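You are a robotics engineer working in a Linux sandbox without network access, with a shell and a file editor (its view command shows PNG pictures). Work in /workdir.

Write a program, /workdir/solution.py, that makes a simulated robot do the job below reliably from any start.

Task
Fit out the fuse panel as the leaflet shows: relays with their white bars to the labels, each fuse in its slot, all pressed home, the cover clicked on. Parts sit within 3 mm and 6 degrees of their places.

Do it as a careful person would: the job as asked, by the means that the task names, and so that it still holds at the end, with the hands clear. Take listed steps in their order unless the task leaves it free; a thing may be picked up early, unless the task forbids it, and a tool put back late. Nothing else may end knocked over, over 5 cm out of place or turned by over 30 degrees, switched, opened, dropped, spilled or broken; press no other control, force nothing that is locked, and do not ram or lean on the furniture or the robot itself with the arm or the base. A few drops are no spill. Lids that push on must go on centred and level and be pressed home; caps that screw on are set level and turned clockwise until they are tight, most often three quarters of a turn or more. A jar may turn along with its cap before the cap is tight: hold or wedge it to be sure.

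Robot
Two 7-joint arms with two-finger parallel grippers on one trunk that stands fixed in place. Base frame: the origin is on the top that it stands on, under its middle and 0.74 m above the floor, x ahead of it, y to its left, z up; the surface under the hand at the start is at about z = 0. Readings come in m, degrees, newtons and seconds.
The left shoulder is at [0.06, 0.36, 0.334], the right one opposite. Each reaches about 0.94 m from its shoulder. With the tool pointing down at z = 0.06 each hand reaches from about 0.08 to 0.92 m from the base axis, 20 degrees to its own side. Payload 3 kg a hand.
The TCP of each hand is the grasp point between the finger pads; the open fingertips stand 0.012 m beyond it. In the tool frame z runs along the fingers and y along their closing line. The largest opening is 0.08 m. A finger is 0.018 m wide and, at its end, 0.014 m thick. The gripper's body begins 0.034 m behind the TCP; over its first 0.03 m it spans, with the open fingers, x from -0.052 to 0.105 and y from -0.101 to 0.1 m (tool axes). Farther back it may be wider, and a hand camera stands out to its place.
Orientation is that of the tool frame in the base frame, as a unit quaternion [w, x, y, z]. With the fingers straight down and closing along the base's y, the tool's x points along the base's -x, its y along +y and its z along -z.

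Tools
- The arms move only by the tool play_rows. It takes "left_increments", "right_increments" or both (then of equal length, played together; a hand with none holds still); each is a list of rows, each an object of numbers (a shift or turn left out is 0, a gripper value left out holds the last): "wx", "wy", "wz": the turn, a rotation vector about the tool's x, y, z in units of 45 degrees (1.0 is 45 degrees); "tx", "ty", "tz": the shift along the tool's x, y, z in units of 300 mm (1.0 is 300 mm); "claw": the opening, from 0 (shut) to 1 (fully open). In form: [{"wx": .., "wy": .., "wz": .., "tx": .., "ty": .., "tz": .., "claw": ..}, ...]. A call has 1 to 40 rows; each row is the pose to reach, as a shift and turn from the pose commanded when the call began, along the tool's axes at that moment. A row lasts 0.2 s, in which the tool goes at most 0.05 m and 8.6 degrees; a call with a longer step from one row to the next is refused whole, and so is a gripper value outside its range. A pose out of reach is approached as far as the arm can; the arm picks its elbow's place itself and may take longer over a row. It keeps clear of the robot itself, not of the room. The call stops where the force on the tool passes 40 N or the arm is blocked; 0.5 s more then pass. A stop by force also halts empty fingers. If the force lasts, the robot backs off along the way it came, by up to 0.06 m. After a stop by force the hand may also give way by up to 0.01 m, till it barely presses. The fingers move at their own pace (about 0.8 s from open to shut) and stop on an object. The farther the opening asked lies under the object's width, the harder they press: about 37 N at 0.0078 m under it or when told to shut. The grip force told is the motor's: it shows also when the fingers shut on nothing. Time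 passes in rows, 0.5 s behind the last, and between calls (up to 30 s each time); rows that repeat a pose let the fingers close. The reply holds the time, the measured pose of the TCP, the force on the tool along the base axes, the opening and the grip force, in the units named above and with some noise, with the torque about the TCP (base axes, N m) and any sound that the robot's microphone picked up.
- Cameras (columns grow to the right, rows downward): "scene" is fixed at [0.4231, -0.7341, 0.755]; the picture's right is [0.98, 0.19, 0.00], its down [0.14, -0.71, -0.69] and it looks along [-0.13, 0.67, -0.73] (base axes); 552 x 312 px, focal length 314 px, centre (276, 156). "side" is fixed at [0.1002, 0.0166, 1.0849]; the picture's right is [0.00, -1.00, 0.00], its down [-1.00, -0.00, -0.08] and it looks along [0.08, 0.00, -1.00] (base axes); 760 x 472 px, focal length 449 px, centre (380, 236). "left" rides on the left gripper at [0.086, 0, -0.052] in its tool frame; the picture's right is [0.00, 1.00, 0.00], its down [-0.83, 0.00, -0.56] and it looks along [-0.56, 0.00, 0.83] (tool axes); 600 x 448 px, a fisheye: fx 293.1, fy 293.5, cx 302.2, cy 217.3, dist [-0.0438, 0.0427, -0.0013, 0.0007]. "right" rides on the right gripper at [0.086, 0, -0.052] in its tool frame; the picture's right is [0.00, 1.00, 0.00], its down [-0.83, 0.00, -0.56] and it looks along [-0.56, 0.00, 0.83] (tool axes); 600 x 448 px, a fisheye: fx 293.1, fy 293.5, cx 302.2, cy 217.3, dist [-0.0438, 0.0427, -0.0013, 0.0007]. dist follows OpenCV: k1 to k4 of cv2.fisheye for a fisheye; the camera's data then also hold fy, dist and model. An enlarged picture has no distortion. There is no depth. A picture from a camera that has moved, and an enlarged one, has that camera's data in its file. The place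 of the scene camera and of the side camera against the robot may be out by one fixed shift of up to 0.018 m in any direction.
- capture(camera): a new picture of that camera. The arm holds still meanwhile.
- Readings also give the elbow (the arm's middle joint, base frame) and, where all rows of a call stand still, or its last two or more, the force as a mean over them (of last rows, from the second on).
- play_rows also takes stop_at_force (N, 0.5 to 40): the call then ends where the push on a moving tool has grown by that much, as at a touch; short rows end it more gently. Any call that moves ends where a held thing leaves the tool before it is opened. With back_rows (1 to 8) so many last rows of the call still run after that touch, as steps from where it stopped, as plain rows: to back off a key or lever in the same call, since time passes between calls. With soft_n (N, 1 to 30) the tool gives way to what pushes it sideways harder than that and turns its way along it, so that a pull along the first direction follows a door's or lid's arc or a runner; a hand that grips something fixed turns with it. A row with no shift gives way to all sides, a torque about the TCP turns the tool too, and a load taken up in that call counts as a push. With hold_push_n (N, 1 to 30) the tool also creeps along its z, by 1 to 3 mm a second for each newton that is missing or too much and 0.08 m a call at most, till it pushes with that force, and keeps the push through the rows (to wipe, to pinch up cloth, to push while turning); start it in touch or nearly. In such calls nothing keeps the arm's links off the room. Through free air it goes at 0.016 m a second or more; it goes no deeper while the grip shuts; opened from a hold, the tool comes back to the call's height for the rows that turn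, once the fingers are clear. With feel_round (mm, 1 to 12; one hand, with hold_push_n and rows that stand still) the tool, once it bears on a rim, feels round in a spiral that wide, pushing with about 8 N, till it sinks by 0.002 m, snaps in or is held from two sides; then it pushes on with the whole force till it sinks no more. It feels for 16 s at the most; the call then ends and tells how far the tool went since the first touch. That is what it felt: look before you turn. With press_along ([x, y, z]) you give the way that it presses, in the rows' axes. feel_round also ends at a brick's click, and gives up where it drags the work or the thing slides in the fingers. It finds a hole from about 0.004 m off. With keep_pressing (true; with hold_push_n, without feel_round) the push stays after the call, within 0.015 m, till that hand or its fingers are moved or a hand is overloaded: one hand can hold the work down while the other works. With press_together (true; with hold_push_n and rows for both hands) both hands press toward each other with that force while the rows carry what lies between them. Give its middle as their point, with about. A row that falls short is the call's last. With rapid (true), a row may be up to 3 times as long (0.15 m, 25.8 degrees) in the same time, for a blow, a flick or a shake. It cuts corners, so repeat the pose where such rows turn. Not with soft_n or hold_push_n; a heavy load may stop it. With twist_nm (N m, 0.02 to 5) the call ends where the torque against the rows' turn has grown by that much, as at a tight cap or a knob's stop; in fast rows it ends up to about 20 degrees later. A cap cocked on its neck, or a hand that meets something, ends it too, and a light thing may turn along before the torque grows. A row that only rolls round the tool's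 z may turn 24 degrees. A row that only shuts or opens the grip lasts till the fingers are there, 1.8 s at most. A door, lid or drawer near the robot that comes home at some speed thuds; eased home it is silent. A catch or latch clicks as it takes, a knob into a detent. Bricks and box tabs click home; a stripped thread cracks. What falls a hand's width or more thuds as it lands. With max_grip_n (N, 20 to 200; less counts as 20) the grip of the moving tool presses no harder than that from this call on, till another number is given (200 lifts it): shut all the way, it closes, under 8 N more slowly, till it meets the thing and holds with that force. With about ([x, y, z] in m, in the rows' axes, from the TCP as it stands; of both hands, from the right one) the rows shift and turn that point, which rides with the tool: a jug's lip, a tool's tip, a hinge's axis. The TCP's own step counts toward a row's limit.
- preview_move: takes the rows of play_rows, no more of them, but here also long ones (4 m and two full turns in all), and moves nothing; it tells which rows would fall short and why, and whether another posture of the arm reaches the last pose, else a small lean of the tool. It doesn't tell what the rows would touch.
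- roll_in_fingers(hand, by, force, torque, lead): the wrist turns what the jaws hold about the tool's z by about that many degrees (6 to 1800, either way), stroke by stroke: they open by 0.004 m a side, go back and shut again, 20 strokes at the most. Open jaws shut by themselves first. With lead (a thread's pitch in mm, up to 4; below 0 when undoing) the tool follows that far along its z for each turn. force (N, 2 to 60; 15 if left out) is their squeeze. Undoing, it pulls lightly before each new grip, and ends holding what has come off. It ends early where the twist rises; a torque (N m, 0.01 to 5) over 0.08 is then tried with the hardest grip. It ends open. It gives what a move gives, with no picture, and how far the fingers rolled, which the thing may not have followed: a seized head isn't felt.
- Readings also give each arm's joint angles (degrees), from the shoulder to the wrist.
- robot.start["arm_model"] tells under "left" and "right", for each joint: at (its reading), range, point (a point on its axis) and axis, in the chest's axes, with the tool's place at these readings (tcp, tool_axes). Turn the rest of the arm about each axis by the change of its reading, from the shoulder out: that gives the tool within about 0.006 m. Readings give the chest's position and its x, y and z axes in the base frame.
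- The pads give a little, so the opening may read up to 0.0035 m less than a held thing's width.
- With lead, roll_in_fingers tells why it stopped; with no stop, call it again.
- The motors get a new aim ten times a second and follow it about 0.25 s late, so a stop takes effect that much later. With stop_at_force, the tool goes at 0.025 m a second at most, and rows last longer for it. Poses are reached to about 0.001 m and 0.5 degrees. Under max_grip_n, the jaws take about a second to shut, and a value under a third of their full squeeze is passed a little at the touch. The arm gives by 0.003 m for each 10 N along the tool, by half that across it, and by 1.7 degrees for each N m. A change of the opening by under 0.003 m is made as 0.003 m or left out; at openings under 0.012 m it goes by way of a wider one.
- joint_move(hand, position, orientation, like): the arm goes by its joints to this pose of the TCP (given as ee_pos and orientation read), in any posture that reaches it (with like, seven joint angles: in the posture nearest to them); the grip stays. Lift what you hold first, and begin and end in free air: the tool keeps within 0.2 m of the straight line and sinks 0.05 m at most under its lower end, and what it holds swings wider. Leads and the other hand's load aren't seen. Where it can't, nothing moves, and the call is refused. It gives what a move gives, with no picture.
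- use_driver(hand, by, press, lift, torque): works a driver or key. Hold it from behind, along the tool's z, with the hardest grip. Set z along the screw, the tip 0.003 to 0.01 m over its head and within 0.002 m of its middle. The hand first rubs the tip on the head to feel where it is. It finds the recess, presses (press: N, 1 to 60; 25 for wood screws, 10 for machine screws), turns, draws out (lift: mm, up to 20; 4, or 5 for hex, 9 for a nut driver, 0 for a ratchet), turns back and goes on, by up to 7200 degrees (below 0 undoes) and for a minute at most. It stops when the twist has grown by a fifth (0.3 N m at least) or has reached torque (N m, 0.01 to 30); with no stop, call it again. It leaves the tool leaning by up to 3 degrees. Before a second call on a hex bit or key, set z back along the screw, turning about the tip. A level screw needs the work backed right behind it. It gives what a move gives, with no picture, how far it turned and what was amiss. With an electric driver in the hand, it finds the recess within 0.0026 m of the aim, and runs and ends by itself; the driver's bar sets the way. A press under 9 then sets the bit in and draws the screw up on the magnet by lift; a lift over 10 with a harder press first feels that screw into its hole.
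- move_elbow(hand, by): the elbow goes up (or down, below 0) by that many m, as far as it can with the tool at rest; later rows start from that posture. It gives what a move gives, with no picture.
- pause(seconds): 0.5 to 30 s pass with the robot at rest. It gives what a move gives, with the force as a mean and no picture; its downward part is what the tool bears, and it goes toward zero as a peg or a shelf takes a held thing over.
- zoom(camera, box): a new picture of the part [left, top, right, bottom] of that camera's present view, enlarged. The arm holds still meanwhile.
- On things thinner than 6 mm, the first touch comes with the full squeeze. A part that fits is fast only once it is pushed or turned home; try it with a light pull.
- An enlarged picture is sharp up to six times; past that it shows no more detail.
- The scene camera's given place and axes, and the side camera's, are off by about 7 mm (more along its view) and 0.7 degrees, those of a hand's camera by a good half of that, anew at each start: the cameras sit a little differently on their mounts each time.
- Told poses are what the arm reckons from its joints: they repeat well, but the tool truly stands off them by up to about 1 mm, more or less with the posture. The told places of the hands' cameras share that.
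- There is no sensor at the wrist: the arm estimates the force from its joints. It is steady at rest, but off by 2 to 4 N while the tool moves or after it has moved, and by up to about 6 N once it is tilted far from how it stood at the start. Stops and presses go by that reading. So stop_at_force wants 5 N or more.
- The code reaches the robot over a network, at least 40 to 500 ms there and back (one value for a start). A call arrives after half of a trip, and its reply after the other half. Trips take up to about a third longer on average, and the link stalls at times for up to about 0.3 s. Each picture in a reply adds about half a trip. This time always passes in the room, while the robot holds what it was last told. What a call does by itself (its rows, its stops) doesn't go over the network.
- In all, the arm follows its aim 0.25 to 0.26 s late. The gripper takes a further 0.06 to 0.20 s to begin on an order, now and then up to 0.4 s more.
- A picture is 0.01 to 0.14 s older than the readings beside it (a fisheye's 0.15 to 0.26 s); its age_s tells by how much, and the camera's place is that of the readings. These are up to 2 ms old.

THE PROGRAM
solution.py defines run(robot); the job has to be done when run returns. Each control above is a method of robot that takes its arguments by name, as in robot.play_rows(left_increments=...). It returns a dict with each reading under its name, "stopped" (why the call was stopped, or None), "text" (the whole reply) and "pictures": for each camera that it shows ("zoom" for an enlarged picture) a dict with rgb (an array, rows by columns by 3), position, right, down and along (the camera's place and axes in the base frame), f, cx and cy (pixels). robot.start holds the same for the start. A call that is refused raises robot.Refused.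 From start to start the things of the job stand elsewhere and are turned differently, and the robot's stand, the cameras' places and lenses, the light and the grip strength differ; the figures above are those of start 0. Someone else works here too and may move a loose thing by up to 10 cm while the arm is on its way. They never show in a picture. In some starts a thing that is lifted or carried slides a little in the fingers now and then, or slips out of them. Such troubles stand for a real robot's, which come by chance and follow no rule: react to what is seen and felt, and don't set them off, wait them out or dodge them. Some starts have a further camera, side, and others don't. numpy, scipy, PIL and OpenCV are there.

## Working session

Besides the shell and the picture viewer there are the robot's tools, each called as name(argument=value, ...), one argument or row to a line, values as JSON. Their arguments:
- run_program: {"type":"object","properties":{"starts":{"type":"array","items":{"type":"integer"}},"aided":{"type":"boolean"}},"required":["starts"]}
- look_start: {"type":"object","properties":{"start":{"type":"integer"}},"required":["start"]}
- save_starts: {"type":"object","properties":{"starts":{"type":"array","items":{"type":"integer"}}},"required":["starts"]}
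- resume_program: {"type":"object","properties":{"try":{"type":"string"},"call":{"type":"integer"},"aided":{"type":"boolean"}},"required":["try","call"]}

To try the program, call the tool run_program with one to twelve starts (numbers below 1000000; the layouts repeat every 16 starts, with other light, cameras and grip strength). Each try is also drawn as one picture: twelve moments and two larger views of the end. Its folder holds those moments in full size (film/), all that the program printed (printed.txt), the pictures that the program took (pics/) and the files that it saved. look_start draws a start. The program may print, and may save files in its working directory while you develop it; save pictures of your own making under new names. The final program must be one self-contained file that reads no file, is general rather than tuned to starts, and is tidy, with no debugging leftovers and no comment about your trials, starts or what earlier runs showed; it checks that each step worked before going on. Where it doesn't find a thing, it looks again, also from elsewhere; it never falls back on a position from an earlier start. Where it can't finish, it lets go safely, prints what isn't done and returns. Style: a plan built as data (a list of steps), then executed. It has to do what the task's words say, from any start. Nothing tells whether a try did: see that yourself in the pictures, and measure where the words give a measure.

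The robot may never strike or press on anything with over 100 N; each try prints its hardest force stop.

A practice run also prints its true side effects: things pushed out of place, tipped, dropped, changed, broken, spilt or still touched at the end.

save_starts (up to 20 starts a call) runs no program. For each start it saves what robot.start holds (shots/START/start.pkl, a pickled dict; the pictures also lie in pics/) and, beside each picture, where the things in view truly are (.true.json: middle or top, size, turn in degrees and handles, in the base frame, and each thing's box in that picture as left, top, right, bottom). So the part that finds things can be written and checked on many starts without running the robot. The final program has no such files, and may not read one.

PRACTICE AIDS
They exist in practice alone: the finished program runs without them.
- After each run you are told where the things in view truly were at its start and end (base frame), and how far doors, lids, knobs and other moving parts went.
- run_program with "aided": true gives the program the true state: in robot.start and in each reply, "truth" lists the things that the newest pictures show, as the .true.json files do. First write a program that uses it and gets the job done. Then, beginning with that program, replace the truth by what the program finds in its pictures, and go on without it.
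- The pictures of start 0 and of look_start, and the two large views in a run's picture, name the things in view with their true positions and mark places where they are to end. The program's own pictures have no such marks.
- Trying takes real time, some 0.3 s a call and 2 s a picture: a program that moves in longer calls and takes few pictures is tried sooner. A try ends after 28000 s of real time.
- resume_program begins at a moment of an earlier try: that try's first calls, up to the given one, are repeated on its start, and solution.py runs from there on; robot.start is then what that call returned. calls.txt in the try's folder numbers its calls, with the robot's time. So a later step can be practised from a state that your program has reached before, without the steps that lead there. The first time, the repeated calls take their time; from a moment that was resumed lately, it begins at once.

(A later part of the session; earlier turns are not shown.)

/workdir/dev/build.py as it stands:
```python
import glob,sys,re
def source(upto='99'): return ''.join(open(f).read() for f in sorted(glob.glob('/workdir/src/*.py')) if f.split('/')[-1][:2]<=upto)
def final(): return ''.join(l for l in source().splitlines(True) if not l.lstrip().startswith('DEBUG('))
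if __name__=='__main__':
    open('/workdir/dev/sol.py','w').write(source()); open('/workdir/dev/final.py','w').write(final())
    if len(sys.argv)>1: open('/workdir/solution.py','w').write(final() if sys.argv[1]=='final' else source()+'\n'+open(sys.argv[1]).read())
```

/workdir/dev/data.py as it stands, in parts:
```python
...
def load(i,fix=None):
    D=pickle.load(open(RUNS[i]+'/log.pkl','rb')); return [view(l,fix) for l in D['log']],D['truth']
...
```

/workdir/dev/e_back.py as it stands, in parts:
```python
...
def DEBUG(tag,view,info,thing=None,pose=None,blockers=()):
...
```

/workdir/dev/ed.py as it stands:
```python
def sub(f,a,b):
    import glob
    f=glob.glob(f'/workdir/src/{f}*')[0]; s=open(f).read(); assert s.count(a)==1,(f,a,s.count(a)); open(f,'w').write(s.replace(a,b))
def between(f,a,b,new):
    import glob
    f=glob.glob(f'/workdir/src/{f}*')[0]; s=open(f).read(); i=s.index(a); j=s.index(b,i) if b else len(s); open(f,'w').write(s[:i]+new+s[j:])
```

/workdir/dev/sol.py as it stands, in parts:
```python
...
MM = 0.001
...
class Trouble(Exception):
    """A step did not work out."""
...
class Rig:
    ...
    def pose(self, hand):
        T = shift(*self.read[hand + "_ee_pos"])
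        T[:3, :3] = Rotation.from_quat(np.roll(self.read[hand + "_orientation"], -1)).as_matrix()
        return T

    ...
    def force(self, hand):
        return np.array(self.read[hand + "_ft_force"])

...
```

```bash
cd /workdir/dev && python3 - <<'E'
from ed import sub
sub('60','''        """Aim ever further below `goal` until the tool has come down to it; then ease off."""
''','''        """Aim ever further below `goal` until the tool has come down to it; then ease off."""
''')
sub('60','''        DEBUG("wedge", None, (beyond, rig.force(hand), rig.pose(hand)[2, 3] - goal[2, 3]))
''','''        DEBUG("wedge", None, (beyond, rig.force(hand), rig.pose(hand)[2, 3] - goal[2, 3]))
        if rig.pose(hand)[2, 3] > goal[2, 3] + 1.8 * MM:
            raise Trouble(f"{self.hold.part} doesn't go into its slot")
''')
E
grep -h " wedge " ../runs/0[34]*/log.txt | cut -c1-100 | tail -40; cd /workdir; cat src/50*
```

```text
 685.9 c330 wedge (0.004, [-4.30 3.30 5.40], -0.001695)
 792.5 c395 wedge (0.008, [-3.80 6.50 18.70], 0.0002306)
 926.4 c471 wedge (0.005, [-3.60 5.00 11.40], -0.0004986)
1031.9 c530 wedge (0.006, [-3.80 5.80 12.10], -0.0007797)
1173.1 c605 wedge (0.008, [-7.60 9.70 19.40], 3.66e-05)
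 826.5 c376 wedge (0.004, [-5.60 1.20 5.50], -0.00132)
 955.3 c450 wedge (0.004, [-4.10 1.90 7.50], -0.0004102)
1086.3 c525 wedge (0.003, [-5.80 3.60 6.80], -0.0006477)
1186.4 c576 wedge (0.004, [-5.60 4.20 7.10], -0.001667)
 631.0 c342 wedge (0.005, [-2.20 4.40 7.30], -0.001536)
 728.5 c404 wedge (0.003, [-3.00 2.70 7.30], -0.0003984)
 851.1 c489 wedge (0.008, [-1.00 6.40 17.20], 0.0007521)
1055.1 c590 wedge (0.003, [-3.20 2.00 4.90], -0.0006617)
 645.9 c340 wedge (0.002, [1.20 -0.70 1.00], -0.0009801)
 765.9 c422 wedge (0.003, [-1.50 1.30 2.50], -0.0007789)
 873.0 c497 wedge (0.005, [-2.10 3.20 6.40], -0.002099)
 991.3 c569 wedge (0.003, [-0.30 0.70 4.00], -0.0001047)
1083.0 c621 wedge (0.004, [-2.60 1.00 4.10], -0.001356)
1695.3 c141 wedge (0.003, [-3.90 1.30 4.90], -0.0005135)
 728.5 c336 wedge (0.004, [-2.30 1.80 4.30], -0.001325)
 823.4 c398 wedge (0.005, [-3.30 5.10 9.60], -0.0002993)
 931.5 c463 wedge (0.003, [-1.90 3.30 5.70], -0.0007243)
1024.7 c516 wedge (0.002, [-3.60 3.70 6.00], -0.0002739)
 714.8 c328 wedge (0.002, [-2.50 4.50 5.60], -0.001081)
 813.2 c390 wedge (0.004, [-3.10 2.80 5.90], -0.001515)
1054.3 c524 wedge (0.008, [-4.20 12.50 21.10], 0.00109)
1150.0 c576 wedge (0.003, [0.00 2.90 8.70], -0.0004493)
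 741.2 c337 wedge (0.002, [0.30 0.20 4.00], -0.0003934)
 843.2 c396 wedge (0.004, [-2.30 2.20 5.60], -0.001309)
1066.6 c519 wedge (0.003, [-4.00 2.00 6.50], -0.0004745)
1178.3 c577 wedge (0.004, [-0.90 0.80 7.90], -0.0005556)
 892.9 c355 wedge (0.008, [0.20 6.00 21.70], 0.002462)
1127.5 c445 wedge (0.002, [-4.90 3.40 4.80], -0.0001322)
1244.1 c502 wedge (0.003, [-2.40 4.10 5.70], -0.001014)
1406.7 c581 wedge (0.003, [0.70 2.20 7.10], -1.744e-05)
1518.7 c632 wedge (0.005, [-2.40 1.10 7.60], -0.001398)
# ---------------------------------------------------------------- finding the things

OVERVIEWS = [[(0.36, y) for y in (0.40, 0.13, -0.40, -0.13)],
             [(0.25, 0.27), (0.42, 0.0), (0.42, 0.45), (0.25, -0.27), (0.42, -0.5)],
             [(0.42, 0.27), (0.22, 0.1), (0.42, -0.27), (0.22, -0.1)]]
LEVEL = [5 * MM, 5 * MM, MM, 0.2, 0.2, 3]
OUTLOOKS = [(180, 34), (180, 12), (90, 15), (-90, 15), (0, 20), (135, 25), (-135, 25), (45, 20), (-45, 20),
            (0, 2), (35, 2), (-35, 2)]


class Scene:
    """What is known of the things on the table, and the looking that keeps it up to date."""

    def __init__(self, robot):
        self.rig = Rig(robot, self.boxes)
        self.panel = self.holder = self.cover = None
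        self.surroundings, self.clutter = UNSEEN_ROOM, []
        self.loose, self.seated = [], []
        self.survey_views, self.false_spots, self.lost_at = [], [], None
        self.overviews_taken = 0

    def boxes(self, without=None):
        boxes = ROBOT_POST + ARM_FEET + self.surroundings + self.clutter
        for T, own in ((self.panel, PANEL_BOXES), (self.holder, HOLDER.boxes), (self.cover, COVER_BOXES)):
            boxes = boxes + (placed(T, own) if T is not None and own is not without else [])
        return boxes + [b for part in self.loose + self.seated if part is not without for b in part.boxes()]

    def blockers(self, view, without=None):
        return grown(view.hand_boxes, 1.5 * MM) + grown(self.boxes(without), -0.5 * MM)

    def overviews(self):
        """Whole pictures from above, each time from other places."""
        views = []
        for x, y in OVERVIEWS[self.overviews_taken % len(OVERVIEWS)]:
            hand = "left" if y >= 0 else "right"
            self.rig.park(OTHER[hand])
            try:
                self.rig.travel(hand, [looking_at(np.array([x, y, 0]), 180, 34, 0.43)])
            except Trouble as trouble:
                print("No overview from here:", trouble)
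                continue
            views.append(self.rig.look(hand))
        self.overviews_taken += 1
        if not views:
            raise Trouble("no overview could be taken")
        return views

    def sees(self, hand, target, radius):
        """Whether the hand's camera has a steep and open view of the place."""
        camera = self.rig.camera(hand)
        way = camera.eye - target
        if not 0.15 < norm(way) < 0.55 or way[2] < 0.82 * norm(way):
            return False
        around = target + grid(0.7 * radius, 0.7 * radius)
        other = self.rig.balls(OTHER[hand], self.rig.joints(OTHER[hand])[None])[0]
        blockers = self.rig.hand_boxes() + [(shift(*ball[:3]), np.full(3, ball[3])) for ball in other[UPPER_ARM:PALM]]
        return camera.shows(camera.pixels(around), 12).all() and not hidden(blockers, camera.eye, around).any()

    def outlooks(self, target, radius):
        """Bring a camera to bear on a place, from ever other sides; gives the hand each time."""
        hands = sorted(HANDS, key=lambda hand: -SIDE[hand] * target[1])
        yield from [hand for hand in hands if self.sees(hand, target, radius)][:1]
        for yaw, tilt in OUTLOOKS:
            pose = looking_at(target, yaw, tilt, 0.36)
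            for hand in hands:
                if norm(self.rig.camera(hand).eye - (pose @ CAMERA_MOUNT)[:3, 3]) < 0.08:
                    break
                if self.rig.effort(hand, [pose]) < 1.3:
                    try:
                        self.rig.travel(hand, [pose])
                    except Trouble:
                        continue
                    if self.sees(hand, target, radius / 4):
                        yield hand
                    break

    def close_ups(self, target, radius, most):
        """Enlarged pictures of a place, one after another, from different sides."""
        return (self.rig.look(hand, target, radius) for hand in itertools.islice(self.outlooks(target, radius), most))

    # ---- the large things

    def find_the_panel(self, views):
        guesses = [raised(T, PANEL_TOP) @ turn("z", yaw) for T in grey_rectangles(views) for yaw in (90, -90)]
        light = mosaic(views, PANEL_TOP)[..., 0]

        def label_contrast(T):
            lines = apply(T, [[(x, y, 0) for y in np.linspace(-0.08, 0.08, 30)] for x in (-0.046, -0.02)])
            values = sample(light, (lines[..., 1::-1] - CHART[0, 0, ::-1]) / CELL)
            return np.median(values[0] - values[1])

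        for T in sorted(guesses, key=lambda T: abs(label_contrast(T @ turn("z", 180))) - label_contrast(T))[:3]:
            for view in self.close_ups(T[:3, 3], 0.13, 2):
                share, pose = find_panel(view, PANEL, T, 18 * MM, view.hand_boxes)
                DEBUG("find_panel", view, (share, T[:3, 3]), PANEL, pose, view.hand_boxes)
                if share > 0.8:
                    return pose
        raise Trouble("the panel was not found")

    def calibrate(self, panel):
        """Look at the panel from all round with each hand, and work out how the cameras sit and see colours."""
        seen = []
        for hand in HANDS:
            tints = []
            self.rig.park(OTHER[hand])
            for yaws in ((180, 150, -150), (90, 120), (0, 45), (-90, -120)):
                poses = (looking_at(panel[:3, 3], yaw * SIDE[hand], tilt, 0.25) for yaw in yaws for tilt in (5, 30))
                pose = next((pose for pose in poses if self.rig.effort(hand, [pose]) < 1.3), None)
                if pose is None:
                    continue
                try:
                    self.rig.travel(hand, [pose])
                except Trouble:
                    continue
                view = self.rig.look(hand, panel[:3, 3], 0.115)
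                share, found = find_panel(view, PANEL, panel, 20 * MM, view.hand_boxes)
                if share > 0.8:
                    seen.append((hand, view.told, inv(view.camera) @ found))
                    tints.append(tint_of(view, found))
            if len(tints) < 2:
                raise Trouble(f"the {hand} camera has too few views of the panel")
            self.rig.tint[hand] = np.median(tints, 0)
            DEBUG("tint", None, (hand, *tints))

        def unpack(v):
            level = shift(v[0], v[1], PANEL_TOP) @ turn("z", np.degrees(v[2]))
            return level, dict(zip(HANDS, v[3:15].reshape(2, 6))), dict(zip(HANDS, v[15:].reshape(2, 3)))

        def misses(v):
            level, fixes, offsets = unpack(v)
            views = [untwist(inv(shift(*offsets[h]) @ level) @ told @ twist(fixes[h]) @ found)
                     for h, told, found in seen]
            return np.r_[np.ravel(views / np.repeat([0.5 * MM, 0.003], 3)),
                         v[3:15] / np.tile(np.repeat([5 * MM, 0.008], 3), 2), v[15:] / (0.7 * MM)]

        guess = np.r_[panel[:2, 3], np.radians(heading(panel[:3, 0])), np.zeros(18)]
        self.panel, fixes, _ = unpack(least_squares(misses, guess, loss="soft_l1", x_scale=MM).x)
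        self.rig.camera_fix = {hand: twist(fixes[hand]) for hand in HANDS}

    def find_the_holder(self, views):
        for T in wooden_rectangles(views):
            for view in self.close_ups(T[:3, 3], 0.14, 3):
                poses = [T @ turn("z", yaw + more) for yaw in range(0, 360, 90) for more in np.arange(-6, 6.1, 1.5)]
                share, pose = match(view, HOLDER, poses, grid(16 * MM, 2 * MM), LEVEL, view.hand_boxes)
                DEBUG("holder", view, (share, untwist(inv(T) @ pose)), HOLDER, pose, view.hand_boxes)
                if share > 0.6:
                    self.holder = levelled(pose, HOLDER_TOP)
                    return
        if self.holder is None:
            raise Trouble("the holder was not found")

    def cover_near(self, view, T):
        """The cover's pose if it is seen near T; it may also rest on something, or lean on it."""
        blockers = grown(view.hand_boxes, MM)
        poses = [spun(T, yaw) for yaw in np.arange(-6, 6.1, 1.5)]
        fits = [match(view, COVER, poses, grid(16 * MM, 2 * MM), LEVEL, blockers)]
        if fits[0][0] < 0.8:
            poses = [spun(pose, yaw) for pose in [T] + tipped(T, (8, 16, 24)) for yaw in range(-12, 13, 4)]
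            fits.append(match_aloft(view, COVER, poses, 0.04, blockers, 5))
            for doubt, angle in ((16 * MM, 4), (6 * MM, 1.5)):
                pose = fits[-1][1]
                fits.append(match_aloft(view, COVER, [pose] + tipped(pose, [angle]), doubt, blockers, 5))
        share, pose = best_of(fits)
        DEBUG("cover", view, ([f[0] for f in fits], pose[:3, 3], untwist(inv(T) @ pose)), COVER, pose, blockers)
        return pose if share > 0.65 else None

    def find_the_cover(self, guesses):
        for T in guesses:
            for view in self.close_ups(T[:3, 3], 0.16, 3):
                self.cover = self.cover_near(view, T)
                if self.cover is not None:
                    return True
        return False

    def search_for_the_cover(self, views):
        guesses = [raised(T, self.level_at(T[:3, 3]) + COVER_TOP) for T in grey_rectangles(views)]
        if not self.find_the_cover(sorted(guesses, key=lambda T: norm(T[:2, 3] - self.panel[:2, 3]) < 0.06)[:4]):
            raise Trouble("the cover was not found")

    def locate_the_cover(self):
        """Find the cover if its place isn't known: first round where it was left or lost, then all over the table."""
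        if self.cover is None:
            level = self.level_at(self.lost_at[:3, 3]) + COVER_TOP
            if not self.find_the_cover([levelled(self.lost_at, min(level, self.lost_at[2, 3]))]):
                self.search_for_the_cover(self.overviews())

    def survey(self):
        """Find the panel, calibrate the cameras on it, and find the other large things."""
        self.survey_views += self.overviews()
        views = self.survey_views
        if self.panel is None:
            self.calibrate(self.find_the_panel(views))
        for view in views:
            view.camera = view.told @ self.rig.camera_fix[view.hand]
        self.find_the_holder(views)
        self.search_for_the_cover(views)
        self.surroundings = placed(shift(*self.panel[:2, 3]), ROOM_ROUND_PANEL) + leaflet_boxes(views)
        self.clutter = tray_boxes(views)
        self.clutter += clutter_boxes(oddness(views, self.boxes()))

    # ---- the parts

    def tops(self):
        """The boxes on which a part may lie, other than the table."""
        things = ((self.holder, HOLDER.boxes), (self.panel, PANEL_BOXES), (self.cover, COVER_BOXES))
        return [placed(T, boxes)[0] for T, boxes in things if T is not None]

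    def level_at(self, place):
        """The height of what a part would lie on at this place."""
        return max([middle[2, 3] + half[2] for middle, half in self.tops()
                    if distance_to([(middle, half)], np.r_[place[:2], middle[2, 3]]) < 0], default=0.0)

    def identify(self, view, place, kinds, reach):
        """The part that lies within reach of this place, if one is seen: on its side, else anyhow, else leaning."""
        level = self.level_at(place)
        blockers = near(self.blockers(view), np.r_[place[:2], level], 0.06) + view.hand_boxes

        def resting(kind, place, rests, reach):
            poses = [kind.resting(place, level, turn("z", yaw) @ rest) for rest in rests for yaw in range(0, 360, 6)]
            return (*match(view, kind.shape, poses, grid(reach, MM), None, blockers), kind)

        def leaning(kind, T):
            T = shift(*(view.eye - T[:3, 3]) / norm(view.eye - T[:3, 3]) * 12 * MM) @ T
            poses = [spun(pose, yaw) for pose in [T] + tipped(T, (15, 30, 45)) for yaw in (-12, 0, 12)]
            _, T = match_aloft(view, kind.shape, poses, 16 * MM, blockers, 6)
            share, T = match_aloft(view, kind.shape, [T] + tipped(T, (5, 10)), 6 * MM, blockers, 6)
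            sunk, to_eye = max(-apply(T, kind.corners)[:, 2].min(), 0), view.eye - T[:3, 3]
            return share - 0.12, shift(*to_eye * sunk / to_eye[2]) @ T, kind

        fits = [resting(kind, place, kind.rests[:1], reach) for kind in kinds]
        if best_of(fits)[0] < 0.78:
            fits += [resting(kind, place, kind.rests[1:], reach) for kind in kinds]
        if 0.28 < best_of(fits)[0] < 0.78:
            _, pose, kind = best_of(fits)
            fits.append(resting(kind, pose[:3, 3], kind.rests, 6 * MM))
        if 0.28 < best_of(fits)[0] < 0.7:
            fits += [leaning(kind, pose) for _, pose, kind in sorted(fits, key=lambda fit: -fit[0])[:3]]
        share, pose, kind = best_of(fits)
        in_sight, in_all = (len(kind.shape.outline(view, pose, boxes)[0]) for boxes in (blockers, ()))
        DEBUG("identify", view, ([(round(f[0], 2), f[2].name[0]) for f in fits], pose[:3, 3].round(3).tolist(), in_sight, in_all, colour_of(view, kind, pose, blockers)), kind, pose, blockers)
        solids = self.surroundings + placed(self.panel, PANEL_BOXES[:2]) + [part.boxes()[0] for part in self.seated]
        if share < 0.55 or in_sight < 0.45 * in_all or distance_to(solids, pose[:3, 3]) < kind.half.min() - 5 * MM:
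            return None
        return Part(kind, pose, colour_of(view, kind, pose, blockers))

    def examine(self, place, kinds):
        """Look closely at a place, from other sides too while it isn't clear, and list the part that lies there."""
        middle = np.r_[place[:2], self.level_at(place) + 8 * MM]
        for k, view in enumerate(self.close_ups(middle, 0.048, 4)):
            part = self.identify(view, place, kinds, 17 * MM)
            if part is None and (k or not hidden(self.boxes(), view.eye, middle + grid(0.02, 0.02)).any()):
                break
            if part is not None and part.colour is not None:
                if all(norm(part.pose[:3, 3] - other.pose[:3, 3]) > 12 * MM for other in self.loose + self.seated):
                    self.loose.append(part)
                    return
                break
        self.false_spots.append(place[:2])

    def forget(self, part):
        """Strike a part off the list, so that it is looked for anew."""
        self.loose.remove(part)
        self.lost_at = part.pose

    def stock(self):
        return Counter((part.kind, part.colour) for part in self.loose + self.seated)

    def missing(self):
        return list(WANTED - self.stock())

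    def likely_places(self, views):
        """The odd spots in these pictures, the likeliest for a missing part first."""
        spots = [(merit - 0.25 * (top is not None), place) for top in [None] + self.tops()
                 for merit, place in odd_spots(oddness(views, self.boxes(), top))]
        if self.lost_at is not None:
            spots += [(0.15, place[:2]) for place in self.lost_at[:3, 3] + grid(0.03, 0.03)]

        def doubt(spot):
            merit, place = spot
            if self.lost_at is None:
                astray = max(0, abs(place[1] - self.holder[1, 3] + 0.1) - 0.4)
            else:
                astray = min(norm(place - self.lost_at[:2, 3]), 0.4)
            return 2 * astray + 0.4 * sum(norm(place - other) < 0.02 for other in self.false_spots) - merit

        return [place for _, place in sorted(spots, key=doubt)
                if distance_to(self.surroundings[:len(ROOM_ROUND_PANEL)], np.r_[place, 0.01]) > 0.02]

    def find_parts(self, views, spare):
        """Examine odd spots until all the parts are listed, but at most `spare` more than parts are missing."""
        surplus = self.stock() - WANTED
        self.loose = [part for part in self.loose if (part.kind, part.colour) not in surplus]
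        places, count = self.likely_places(views), sum((WANTED - self.stock()).values())
        for place in sorted(places[:count], key=lambda place: place[1]) + places[count:count + spare]:
            kinds = [kind for kind in (FUSE, RELAY) if any(kind is wanted for wanted, _ in self.missing())]
            if kinds and all(distance_to(part.boxes(), np.r_[place, part.pose[2, 3]]) > 5 * MM for part in self.loose):
                self.examine(place, kinds)

    def find_all_parts(self):
        """Look for the parts that are missing: first round where one was lost, then all over the table."""
        self.locate_the_cover()
        if self.missing() and self.lost_at is not None:
            for hand in itertools.islice(self.outlooks(np.r_[self.lost_at[:2, 3], 0.02], 0.1), 2):
                self.find_parts([self.rig.look(hand)], 1)
                if not self.missing():
                    break
        if self.missing():
            views = self.overviews()
            self.find_the_holder(views)
            self.find_parts(views, 10)
        if self.missing():
            raise Trouble("not found: " + ", ".join(f"{colour} {kind.name}" for kind, colour in self.missing()))
        self.lost_at = None

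    # ---- close looks from where a hand is

    def look_again(self, hand, part):
        """Bring a resting part's pose up to date; tells whether it was seen where it should be."""
        view = self.rig.look(hand, apply(part.pose, [0, 0, -5 * MM]), 0.036)
        blockers = self.blockers(view, part)
        share, pose = match(view, part.kind.shape, [spun(part.pose, yaw) for yaw in range(-9, 10, 3)],
                            grid(6 * MM, 0.6 * MM), None, blockers)
        DEBUG("hover", view, (share, untwist(inv(part.pose) @ pose)), part.kind, pose, blockers)
        if share < 0.5 or colour_of(view, part.kind, pose, blockers) not in (None, part.colour):
            return False
        part.pose = spun(shift(*(pose - part.pose)[:2, 3]) @ part.pose, heading((pose @ inv(part.pose))[:3, 0]))
        return True

    def in_hand(self, view, shape, held, rolls, step):
        """The share of edges found and a held thing's pose; it may have slid on the pads and turned between them."""
        blockers = grown(view.hand_boxes, 0.5 * MM)

        def fit(held, rolls, pitches, doubt):
            poses = [view.tool @ spun(held, pitch * step, "y") @ roll for pitch in pitches for roll in rolls]
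            share, pose = match_aloft(view, shape, poses, doubt, blockers)
            held = inv(view.tool) @ pose
            return share * (distance_to(placed(held, shape.boxes), np.array([0, 0, 4 * MM])) < 9 * MM), held

        fits = [fit(held, rolls[:1], range(-2, 3), 4 * MM)]
        for middle, enough in ((0, 0.8), (-12, 0.75), (12, 0.75), (-24, 0.6), (24, 0.6)):
            if best_of(fits)[0] < enough:
                _, rough = fit(held, rolls, middle + 1.7 * np.arange(-3, 4), 12 * MM)
                fits.append(fit(rough, rolls, range(-2, 3), 4 * MM))
        DEBUG("in_hand", view, ([f[0] for f in fits], untwist(inv(held) @ best_of(fits)[1])), shape, view.tool @ best_of(fits)[1], blockers)
        return best_of(fits)

    def part_in_hand(self, hand, kind, held):
        """A held part's pose in the tool frame. A pinched fuse shows only its edge, which tells little of a turn."""
        view = self.rig.look(hand, apply(self.rig.pose(hand) @ held, [0, 0, -6 * MM]), 0.034)
        rolls = kind.rolls if abs(held[2, 2]) < 0.7 else kind.rolls[:1]
        share, held = self.in_hand(view, kind.shape, held, rolls, 0.2 if kind is FUSE and abs(held[1, 1]) > 0.7 else 3)
        if share < 0.55:
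            raise Trouble(f"the {kind.name} can't be made out in the {hand} hand")
        return held

    def part_on_offer(self, hand, kind, pose):
        """The pose of the part that the other hand holds out, and by how much it is rolled against `pose`."""
        view = self.rig.look(hand, apply(pose, [0, 0, -3 * MM]), 0.032)
        blockers = grown(view.hand_boxes, MM)
        fits = [(*match_aloft(view, kind.shape, [pose @ roll], 6 * MM, blockers), roll) for roll in kind.rolls]
        share, found, roll = best_of(fits)
        DEBUG("taker", view, ([f[0] for f in fits], untwist(inv(pose @ roll) @ found)), kind, found, blockers)
        if share < 0.6:
            raise Trouble(f"the {hand} hand can't make out the {kind.name}")
        return found, roll

    def slot_seen(self, hand, slot, carried):
        """A slot's pose as this hand's camera has it, looking past the carried boxes."""
        view = self.rig.look(hand, (self.panel @ slot)[:3, 3], 0.062)
        parts = [part.boxes()[0] for part in self.seated + self.loose]
        blockers = grown(view.hand_boxes + placed(view.tool, carried) + parts, 1.5 * MM)
        share, panel = find_panel(view, PANEL, self.panel, 4 * MM, blockers)
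        DEBUG("panel", view, (share, untwist(inv(self.panel @ slot) @ panel @ slot)), PANEL, panel, blockers)
        if share < 0.6:
            raise Trouble("the slot can't be made out")
        return panel @ slot

    def height_in_slot(self, view, kind, slot):
        """How far a part stands above its seat in this slot; None if no such part is seen there."""
        seat = self.panel @ slot @ kind.seat
        blockers = [b for b in self.blockers(view) if norm(b[0][:3, 3] - seat[:3, 3]) > 0.02]
        poses = [raised(seat, height) for height in np.arange(-2, 12) * MM]
        share, pose = match(view, kind.shape, poses, grid(2 * MM, 0.5 * MM), [MM, MM, 3 * MM, 1, 1, 1], blockers)
        DEBUG("in_slot", view, (share, untwist(inv(seat) @ pose)), kind, pose, blockers)
        return pose[2, 3] - seat[2, 3] if share > 0.6 else None

    def cover_over_panel(self, hand, held):
        """The held cover's pose in the tool frame, and the panel's pose as seen through it."""
        view = self.rig.look(hand)
        share, held = self.in_hand(view, COVER, held, [np.eye(4)], 1.5)
        if share < 0.55:
            raise Trouble("the cover can't be made out in the hand")
        blockers = grown(view.hand_boxes + placed(view.tool @ held, [HANDLE]), MM)
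        share, panel = find_panel(view, FULL_PANEL, self.panel, 4 * MM, blockers)
        DEBUG("cover_panel", view, (share, untwist(inv(self.panel) @ panel)), FULL_PANEL, panel, blockers)
        return held, panel if share > 0.45 else self.panel
```

```bash
cd /workdir && ls shots | sort -n | tr '\n' ' '; ls shots/0/pics; python3 - <<'E'
import json
d=json.load(open('/workdir/shots/0/pics/000_scene.true.json'))
items=d if isinstance(d,list) else d.get('things',d)
for t in items: print(str(t)[:230])
E
```

```text
0 1 2 3 4 5 6 7 8 9 10 11 12 13 14 15 000_left.json
000_left.png
000_left.true.json
000_right.json
000_right.png
000_right.true.json
000_scene.json
000_scene.png
000_scene.true.json
000_side.json
000_side.png
000_side.true.json
{'name': 'blue fuse', 'centre': [0.168, -0.083, 0.004], 'size': [0.009, 0.029, 0.034], 'yaw': 174.0, 'tilt': 90, 'foot_top_z': [0.0, 0.009], 'box': [232, 155, 244, 164]}
{'name': 'green fuse', 'centre': [0.199, 0.115, 0.004], 'size': [0.009, 0.029, 0.034], 'yaw': 119.0, 'tilt': 90, 'foot_top_z': [0.0, 0.009], 'box': [256, 118, 266, 126]}
{'name': 'yellow fuse', 'centre': [0.499, 0.202, 0.004], 'size': [0.009, 0.029, 0.034], 'yaw': -14.0, 'tilt': 90, 'foot_top_z': [0.0, 0.009], 'box': [339, 113, 349, 120]}
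{'name': 'red fuse', 'centre': [0.158, 0.213, 0.004], 'size': [0.009, 0.029, 0.034], 'yaw': -62.0, 'tilt': 90, 'foot_top_z': [0.0, 0.009], 'box': [252, 102, 261, 108]}
{'name': 'orange fuse', 'centre': [0.458, -0.006, 0.004], 'size': [0.009, 0.029, 0.034], 'yaw': 40.0, 'tilt': 90, 'foot_top_z': [0.0, 0.009], 'box': [322, 150, 334, 159]}
{'name': 'yellow fuse', 'centre': [0.451, 0.263, 0.004], 'size': [0.009, 0.029, 0.034], 'yaw': -114.0, 'tilt': 90, 'foot_top_z': [0.0, 0.009], 'box': [328, 101, 338, 108]}
{'name': 'blue fuse', 'centre': [0.495, 0.139, 0.004], 'size': [0.009, 0.029, 0.034], 'yaw': 134.0, 'tilt': 90, 'foot_top_z': [0.0, 0.009], 'box': [337, 123, 348, 131]}
{'name': 'green fuse', 'centre': [0.4, 0.056, 0.004], 'size': [0.009, 0.029, 0.034], 'yaw': 0.0, 'tilt': 90, 'foot_top_z': [0.0, 0.009], 'box': [308, 135, 318, 143]}
{'name': 'grey relay', 'centre': [0.285, 0.352, 0.014], 'size': [0.028, 0.028, 0.037], 'yaw': -101.0, 'tilt': 90, 'foot_top_z': [0.0, 0.028], 'box': [289, 80, 298, 90]}
{'name': 'grey relay', 'centre': [0.208, -0.145, 0.014], 'size': [0.028, 0.028, 0.037], 'yaw': 11.0, 'tilt': 90, 'foot_top_z': [0.0, 0.028], 'box': [238, 166, 250, 179]}
{'name': 'brown relay', 'centre': [0.212, 0.049, 0.014], 'size': [0.028, 0.028, 0.037], 'yaw': -169.0, 'tilt': 90, 'foot_top_z': [0.0, 0.028], 'box': [254, 126, 265, 137]}
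{'name': 'clear fuse panel cover', 'centre': [0.287, -0.35, 0.03], 'size': [0.204, 0.12, 0.059], 'yaw': 120.0, 'tilt': 0, 'foot_top_z': [0.0, 0.059], 'box': [222, 195, 287, 279]}
{'name': 'fuse panel leaflet', 'centre': [0.646, 0.052, 0.133], 'size': [0.42, 0.193, 0.265], 'yaw': -94.0, 'tilt': 0, 'foot_top_z': [0.0, 0.265], 'box': [351, 48, 436, 206]}
{'name': 'wooden fuse holder', 'centre': [0.335, 0.18, 0.009], 'size': [0.176, 0.186, 0.018], 'yaw': -90.0, 'tilt': 0, 'foot_top_z': [0.0, 0.018], 'box': [271, 96, 327, 134]}
{'name': 'green scrap tray', 'centre': [0.32, 0.475, 0.018], 'size': [0.13, 0.12, 0.035], 'yaw': -90.0, 'tilt': 0, 'foot_top_z': [0.0, 0.035], 'box': [290, 58, 321, 82]}
```

save_starts(
  starts=[70000,70001,70002,70003,70004,70005,70006,70007,912344,912345,912346,912347,912348,912349,912350,912351],
)

```text
shots/70000: start.pkl, pics/000_scene.true.json, pics/000_right.true.json, pics/000_left.true.json, pics/000_side.true.json
shots/70001: start.pkl, pics/000_scene.true.json, pics/000_right.true.json, pics/000_left.true.json, pics/000_side.true.json
shots/70002: start.pkl, pics/000_scene.true.json, pics/000_right.true.json, pics/000_left.true.json, pics/000_side.true.json
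shots/70003: start.pkl, pics/000_scene.true.json, pics/000_right.true.json, pics/000_left.true.json, pics/000_side.true.json
shots/70004: start.pkl, pics/000_scene.true.json, pics/000_right.true.json, pics/000_left.true.json, pics/000_side.true.json
shots/70005: start.pkl, pics/000_scene.true.json, pics/000_right.true.json, pics/000_left.true.json, pics/000_side.true.json
shots/70006: start.pkl, pics/000_scene.true.json, pics/000_right.true.json, pics/000_left.true.json, pics/000_side.true.json
shots/70007: start.pkl, pics/000_scene.true.json, pics/000_right.true.json, pics/000_left.true.json, pics/000_side.true.json
shots/912344: start.pkl, pics/000_scene.true.json, pics/000_right.true.json, pics/000_left.true.json, pics/000_side.true.json
shots/912345: start.pkl, pics/000_scene.true.json, pics/000_right.true.json, pics/000_left.true.json, pics/000_side.true.json
shots/912346: start.pkl, pics/000_scene.true.json, pics/000_right.true.json, pics/000_left.true.json, pics/000_side.true.json
shots/912347: start.pkl, pics/000_scene.true.json, pics/000_right.true.json, pics/000_left.true.json, pics/000_side.true.json
shots/912348: start.pkl, pics/000_scene.true.json, pics/000_right.true.json, pics/000_left.true.json, pics/000_side.true.json
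shots/912349: start.pkl, pics/000_scene.true.json, pics/000_right.true.json, pics/000_left.true.json, pics/000_side.true.json
shots/912350: start.pkl, pics/000_scene.true.json, pics/000_right.true.json, pics/000_left.true.json, pics/000_side.true.json
shots/912351: start.pkl, pics/000_scene.true.json, pics/000_right.true.json, pics/000_left.true.json, pics/000_side.true.json
```

```bash
cd /workdir && python3 - <<'E'
import json,glob,cv2,numpy as np
ims=[]
for n in [70000,70001,70002,70003,70004,70005,70006,70007,912344,912345,912346,912347,912348,912349,912350,912351]:
    best=None
    for cam in ('side','left','right','scene'):
        try: d=json.load(open(f'shots/{n}/pics/000_{cam}.true.json'))
        except Exception: continue
        items=d if isinstance(d,list) else d.get('things',d)
        for t in items:
            if 'leaflet' in t['name']:
                b=t['box']; a=(b[2]-b[0])*(b[3]-b[1])
                if cam=='side': a*=10
                if cam=='scene': a*=3
                if best is None or a>best[0]: best=(a,cam,b)
    _,cam,b=best
    im=cv2.imread(f'shots/{n}/pics/000_{cam}.png')[max(b[1],0):b[3],max(b[0],0):b[2]]
    im=cv2.resize(im,(400,260),interpolation=cv2.INTER_CUBIC); cv2.putText(im,f'{n} {cam}',(3,14),0,0.5,(0,0,255),1); ims.append(im)
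cv2.imwrite('v/a.png',np.vstack([np.hstack(ims[k:k+4]) for k in range(0,16,4)]))
E
```

```text
(no output)
```

View /workdir/v/a.png

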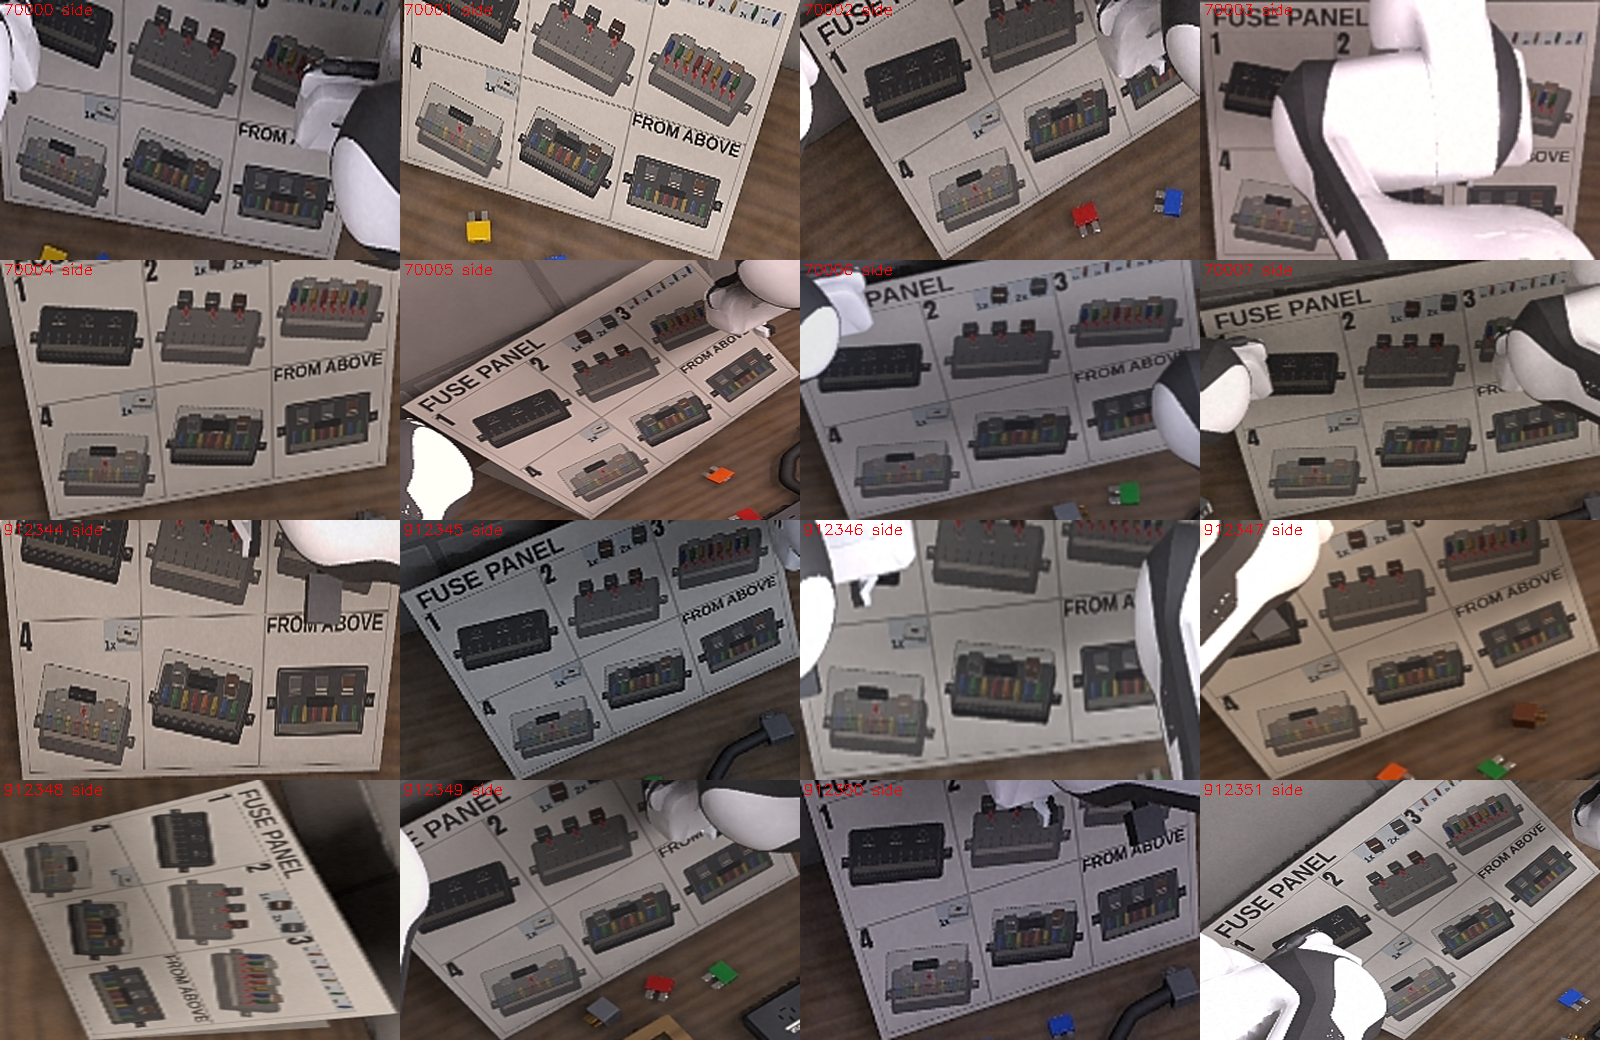

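```bash
cd /workdir/dev && export OMP_NUM_THREADS=1; rm -rf ../shots/70* ../shots/9123*; python3 build.py; (timeout 500 python3 fake.py "[12]" > /tmp/f_a.txt 2>&1 &) ; sleep 8; python3 - <<'E'
from ed import sub
sub('45','''            k = np.where(off < 8 * MM, costs, np.inf).argmin()
''','''            k = np.where((off < 8 * MM) & (ways[:, 3] <= 45), costs, np.inf).argmin()
''')
E
python3 build.py; timeout 500 python3 fake.py "[12]" > /tmp/f_b.txt 2>&1; sleep 5; cut -c1-900 /tmp/f_a.txt; echo; cut -c1-900 /tmp/f_b.txt; grep -h "restage (the DRA" ../runs/0[34]*_start{300,316,332,348,236,252,220}/log.txt 2>/dev/null | cut -c1-110 | tail -32
```

```text
12 RgrefL4.2 coveR0.9@30 RDRAyR6.1(14cm,vs99.0) RbrorR0.2 brorL2.2 grerR1.0 grerR0.4 grefL1.3 blufL1.1 RyelfL1.0 yelfL1.5 orafR1.9 redfR0.9 RyelfR2.1 yelfR0.9 grefR0.4 blufL1.4 coveR2.6@45 | calls 441 jm 138 short 0 167s

12 RgrefL4.2 coveR0.9@30 RDRAyR6.1(14cm,vs99.0) RbrorR0.2 brorL2.2 grerR1.0 grerR0.4 grefL1.3 blufL1.1 RyelfL1.0 yelfL1.5 orafR1.9 redfR0.9 RyelfR2.1 yelfR0.9 grefR0.4 blufL1.4 coveR2.6@45 | calls 441 jm 138 short 0 167s
 334.1 c109 restage (the DRA yellow fuse, right, 11.25, [0.03 -0.04 0.00], None, 0.08)
 392.3 c125 restage (the DRA yellow fuse, right, 11.54, [-0.05 -0.08 0.00], None, 0.08)
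1059.6 c507 restage (the DRA yellow fuse, right, 4.524, [0.01 -0.05 0.00], None, 0)
1119.3 c527 restage (the DRA yellow fuse, right, 4.945, [-0.05 -0.08 0.00], 8.908, 0)
 205.4 c72 restage (the DRA yellow fuse, right, 6.387, [0.07 -0.12 0.00], None, 0)
 271.7 c88 restage (the DRA yellow fuse, right, 8.376, [0.03 -0.04 0.00], None, 0.08)
 351.9 c110 restage (the DRA yellow fuse, right, 9.516, [0.07 -0.12 0.00], None, 0)
 404.1 c119 restage (the DRA yellow fuse, right, 11.27, [0.03 -0.04 0.00], None, 0.08)
 468.6 c136 restage (the DRA yellow fuse, right, 12.21, [-0.05 -0.08 0.00], None, 0.08)
 562.2 c156 restage (the DRA green fuse, left, 4.721, [-0.07 0.12 0.00], 5.79, 0.08)
1327.0 c541 restage (the DRA yellow fuse, right, 4.573, [0.01 -0.05 0.00], None, 0)
1390.6 c557 restage (the DRA yellow fuse, right, 4.913, [-0.01 -0.05 0.00], None, 0)
1450.8 c571 restage (the DRA yellow fuse, right, 4.74, [0.04 -0.04 0.00], None, 0)
 170.9 c72 restage (the DRA yellow fuse, right, 6.577, [0.04 -0.14 0.00], None, 0)
 219.9 c86 restage (the DRA yellow fuse, right, 9.648, [0.04 -0.14 0.00], None, 0)
 283.6 c104 restage (the DRA yellow fuse, right, 12.11, [-0.05 -0.08 0.00], None, 0.08)
 336.7 c119 restage (the DRA yellow fuse, right, 12.84, [-0.01 -0.05 0.00], None, 0.08)
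 480.7 c175 restage (the DRA yellow fuse, right, 5.633, [0.05 -0.08 0.00], None, 0)
1520.9 c736 restage (the DRA green fuse, right, 0.6945, [0.03 0.04 0.00], 4.145, 0)
 188.5 c72 restage (the DRA yellow fuse, right, 6.772, [0.04 -0.14 0.00], None, 0)
 239.3 c86 restage (the DRA yellow fuse, right, 9.886, [0.04 -0.14 0.00], None, 0)
 300.9 c100 restage (the DRA yellow fuse, right, 12.49, [-0.05 -0.08 0.00], None, 0.08)
 359.8 c116 restage (the DRA yellow fuse, right, 12.19, [0.07 -0.12 0.00], None, 0)
 402.8 c123 restage (the DRA yellow fuse, right, 12.73, [-0.01 -0.05 0.00], None, 0.08)
 561.3 c179 restage (the DRA yellow fuse, right, 4.357, [0.10 -0.10 0.00], None, 0.08)
 223.7 c78 restage (the DRA yellow fuse, right, 6.72, [0.04 -0.14 0.00], None, 0)
 289.5 c95 restage (the DRA yellow fuse, right, 8.202, [0.03 -0.04 0.00], None, 0.08)
 359.7 c115 restage (the DRA yellow fuse, right, 9.811, [0.04 -0.14 0.00], None, 0)
 405.0 c124 restage (the DRA yellow fuse, right, 11.11, [0.03 -0.04 0.00], None, 0.08)
 474.3 c144 restage (the DRA yellow fuse, right, 12.8, [-0.01 -0.05 0.00], None, 0.08)
 631.8 c192 restage (the DRA yellow fuse, right, 5.113, [0.07 -0.12 0.00], None, 0)
 711.2 c218 restage (the DRA yellow fuse, right, 5.752, [0.05 -0.08 0.00], None, 0)
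```

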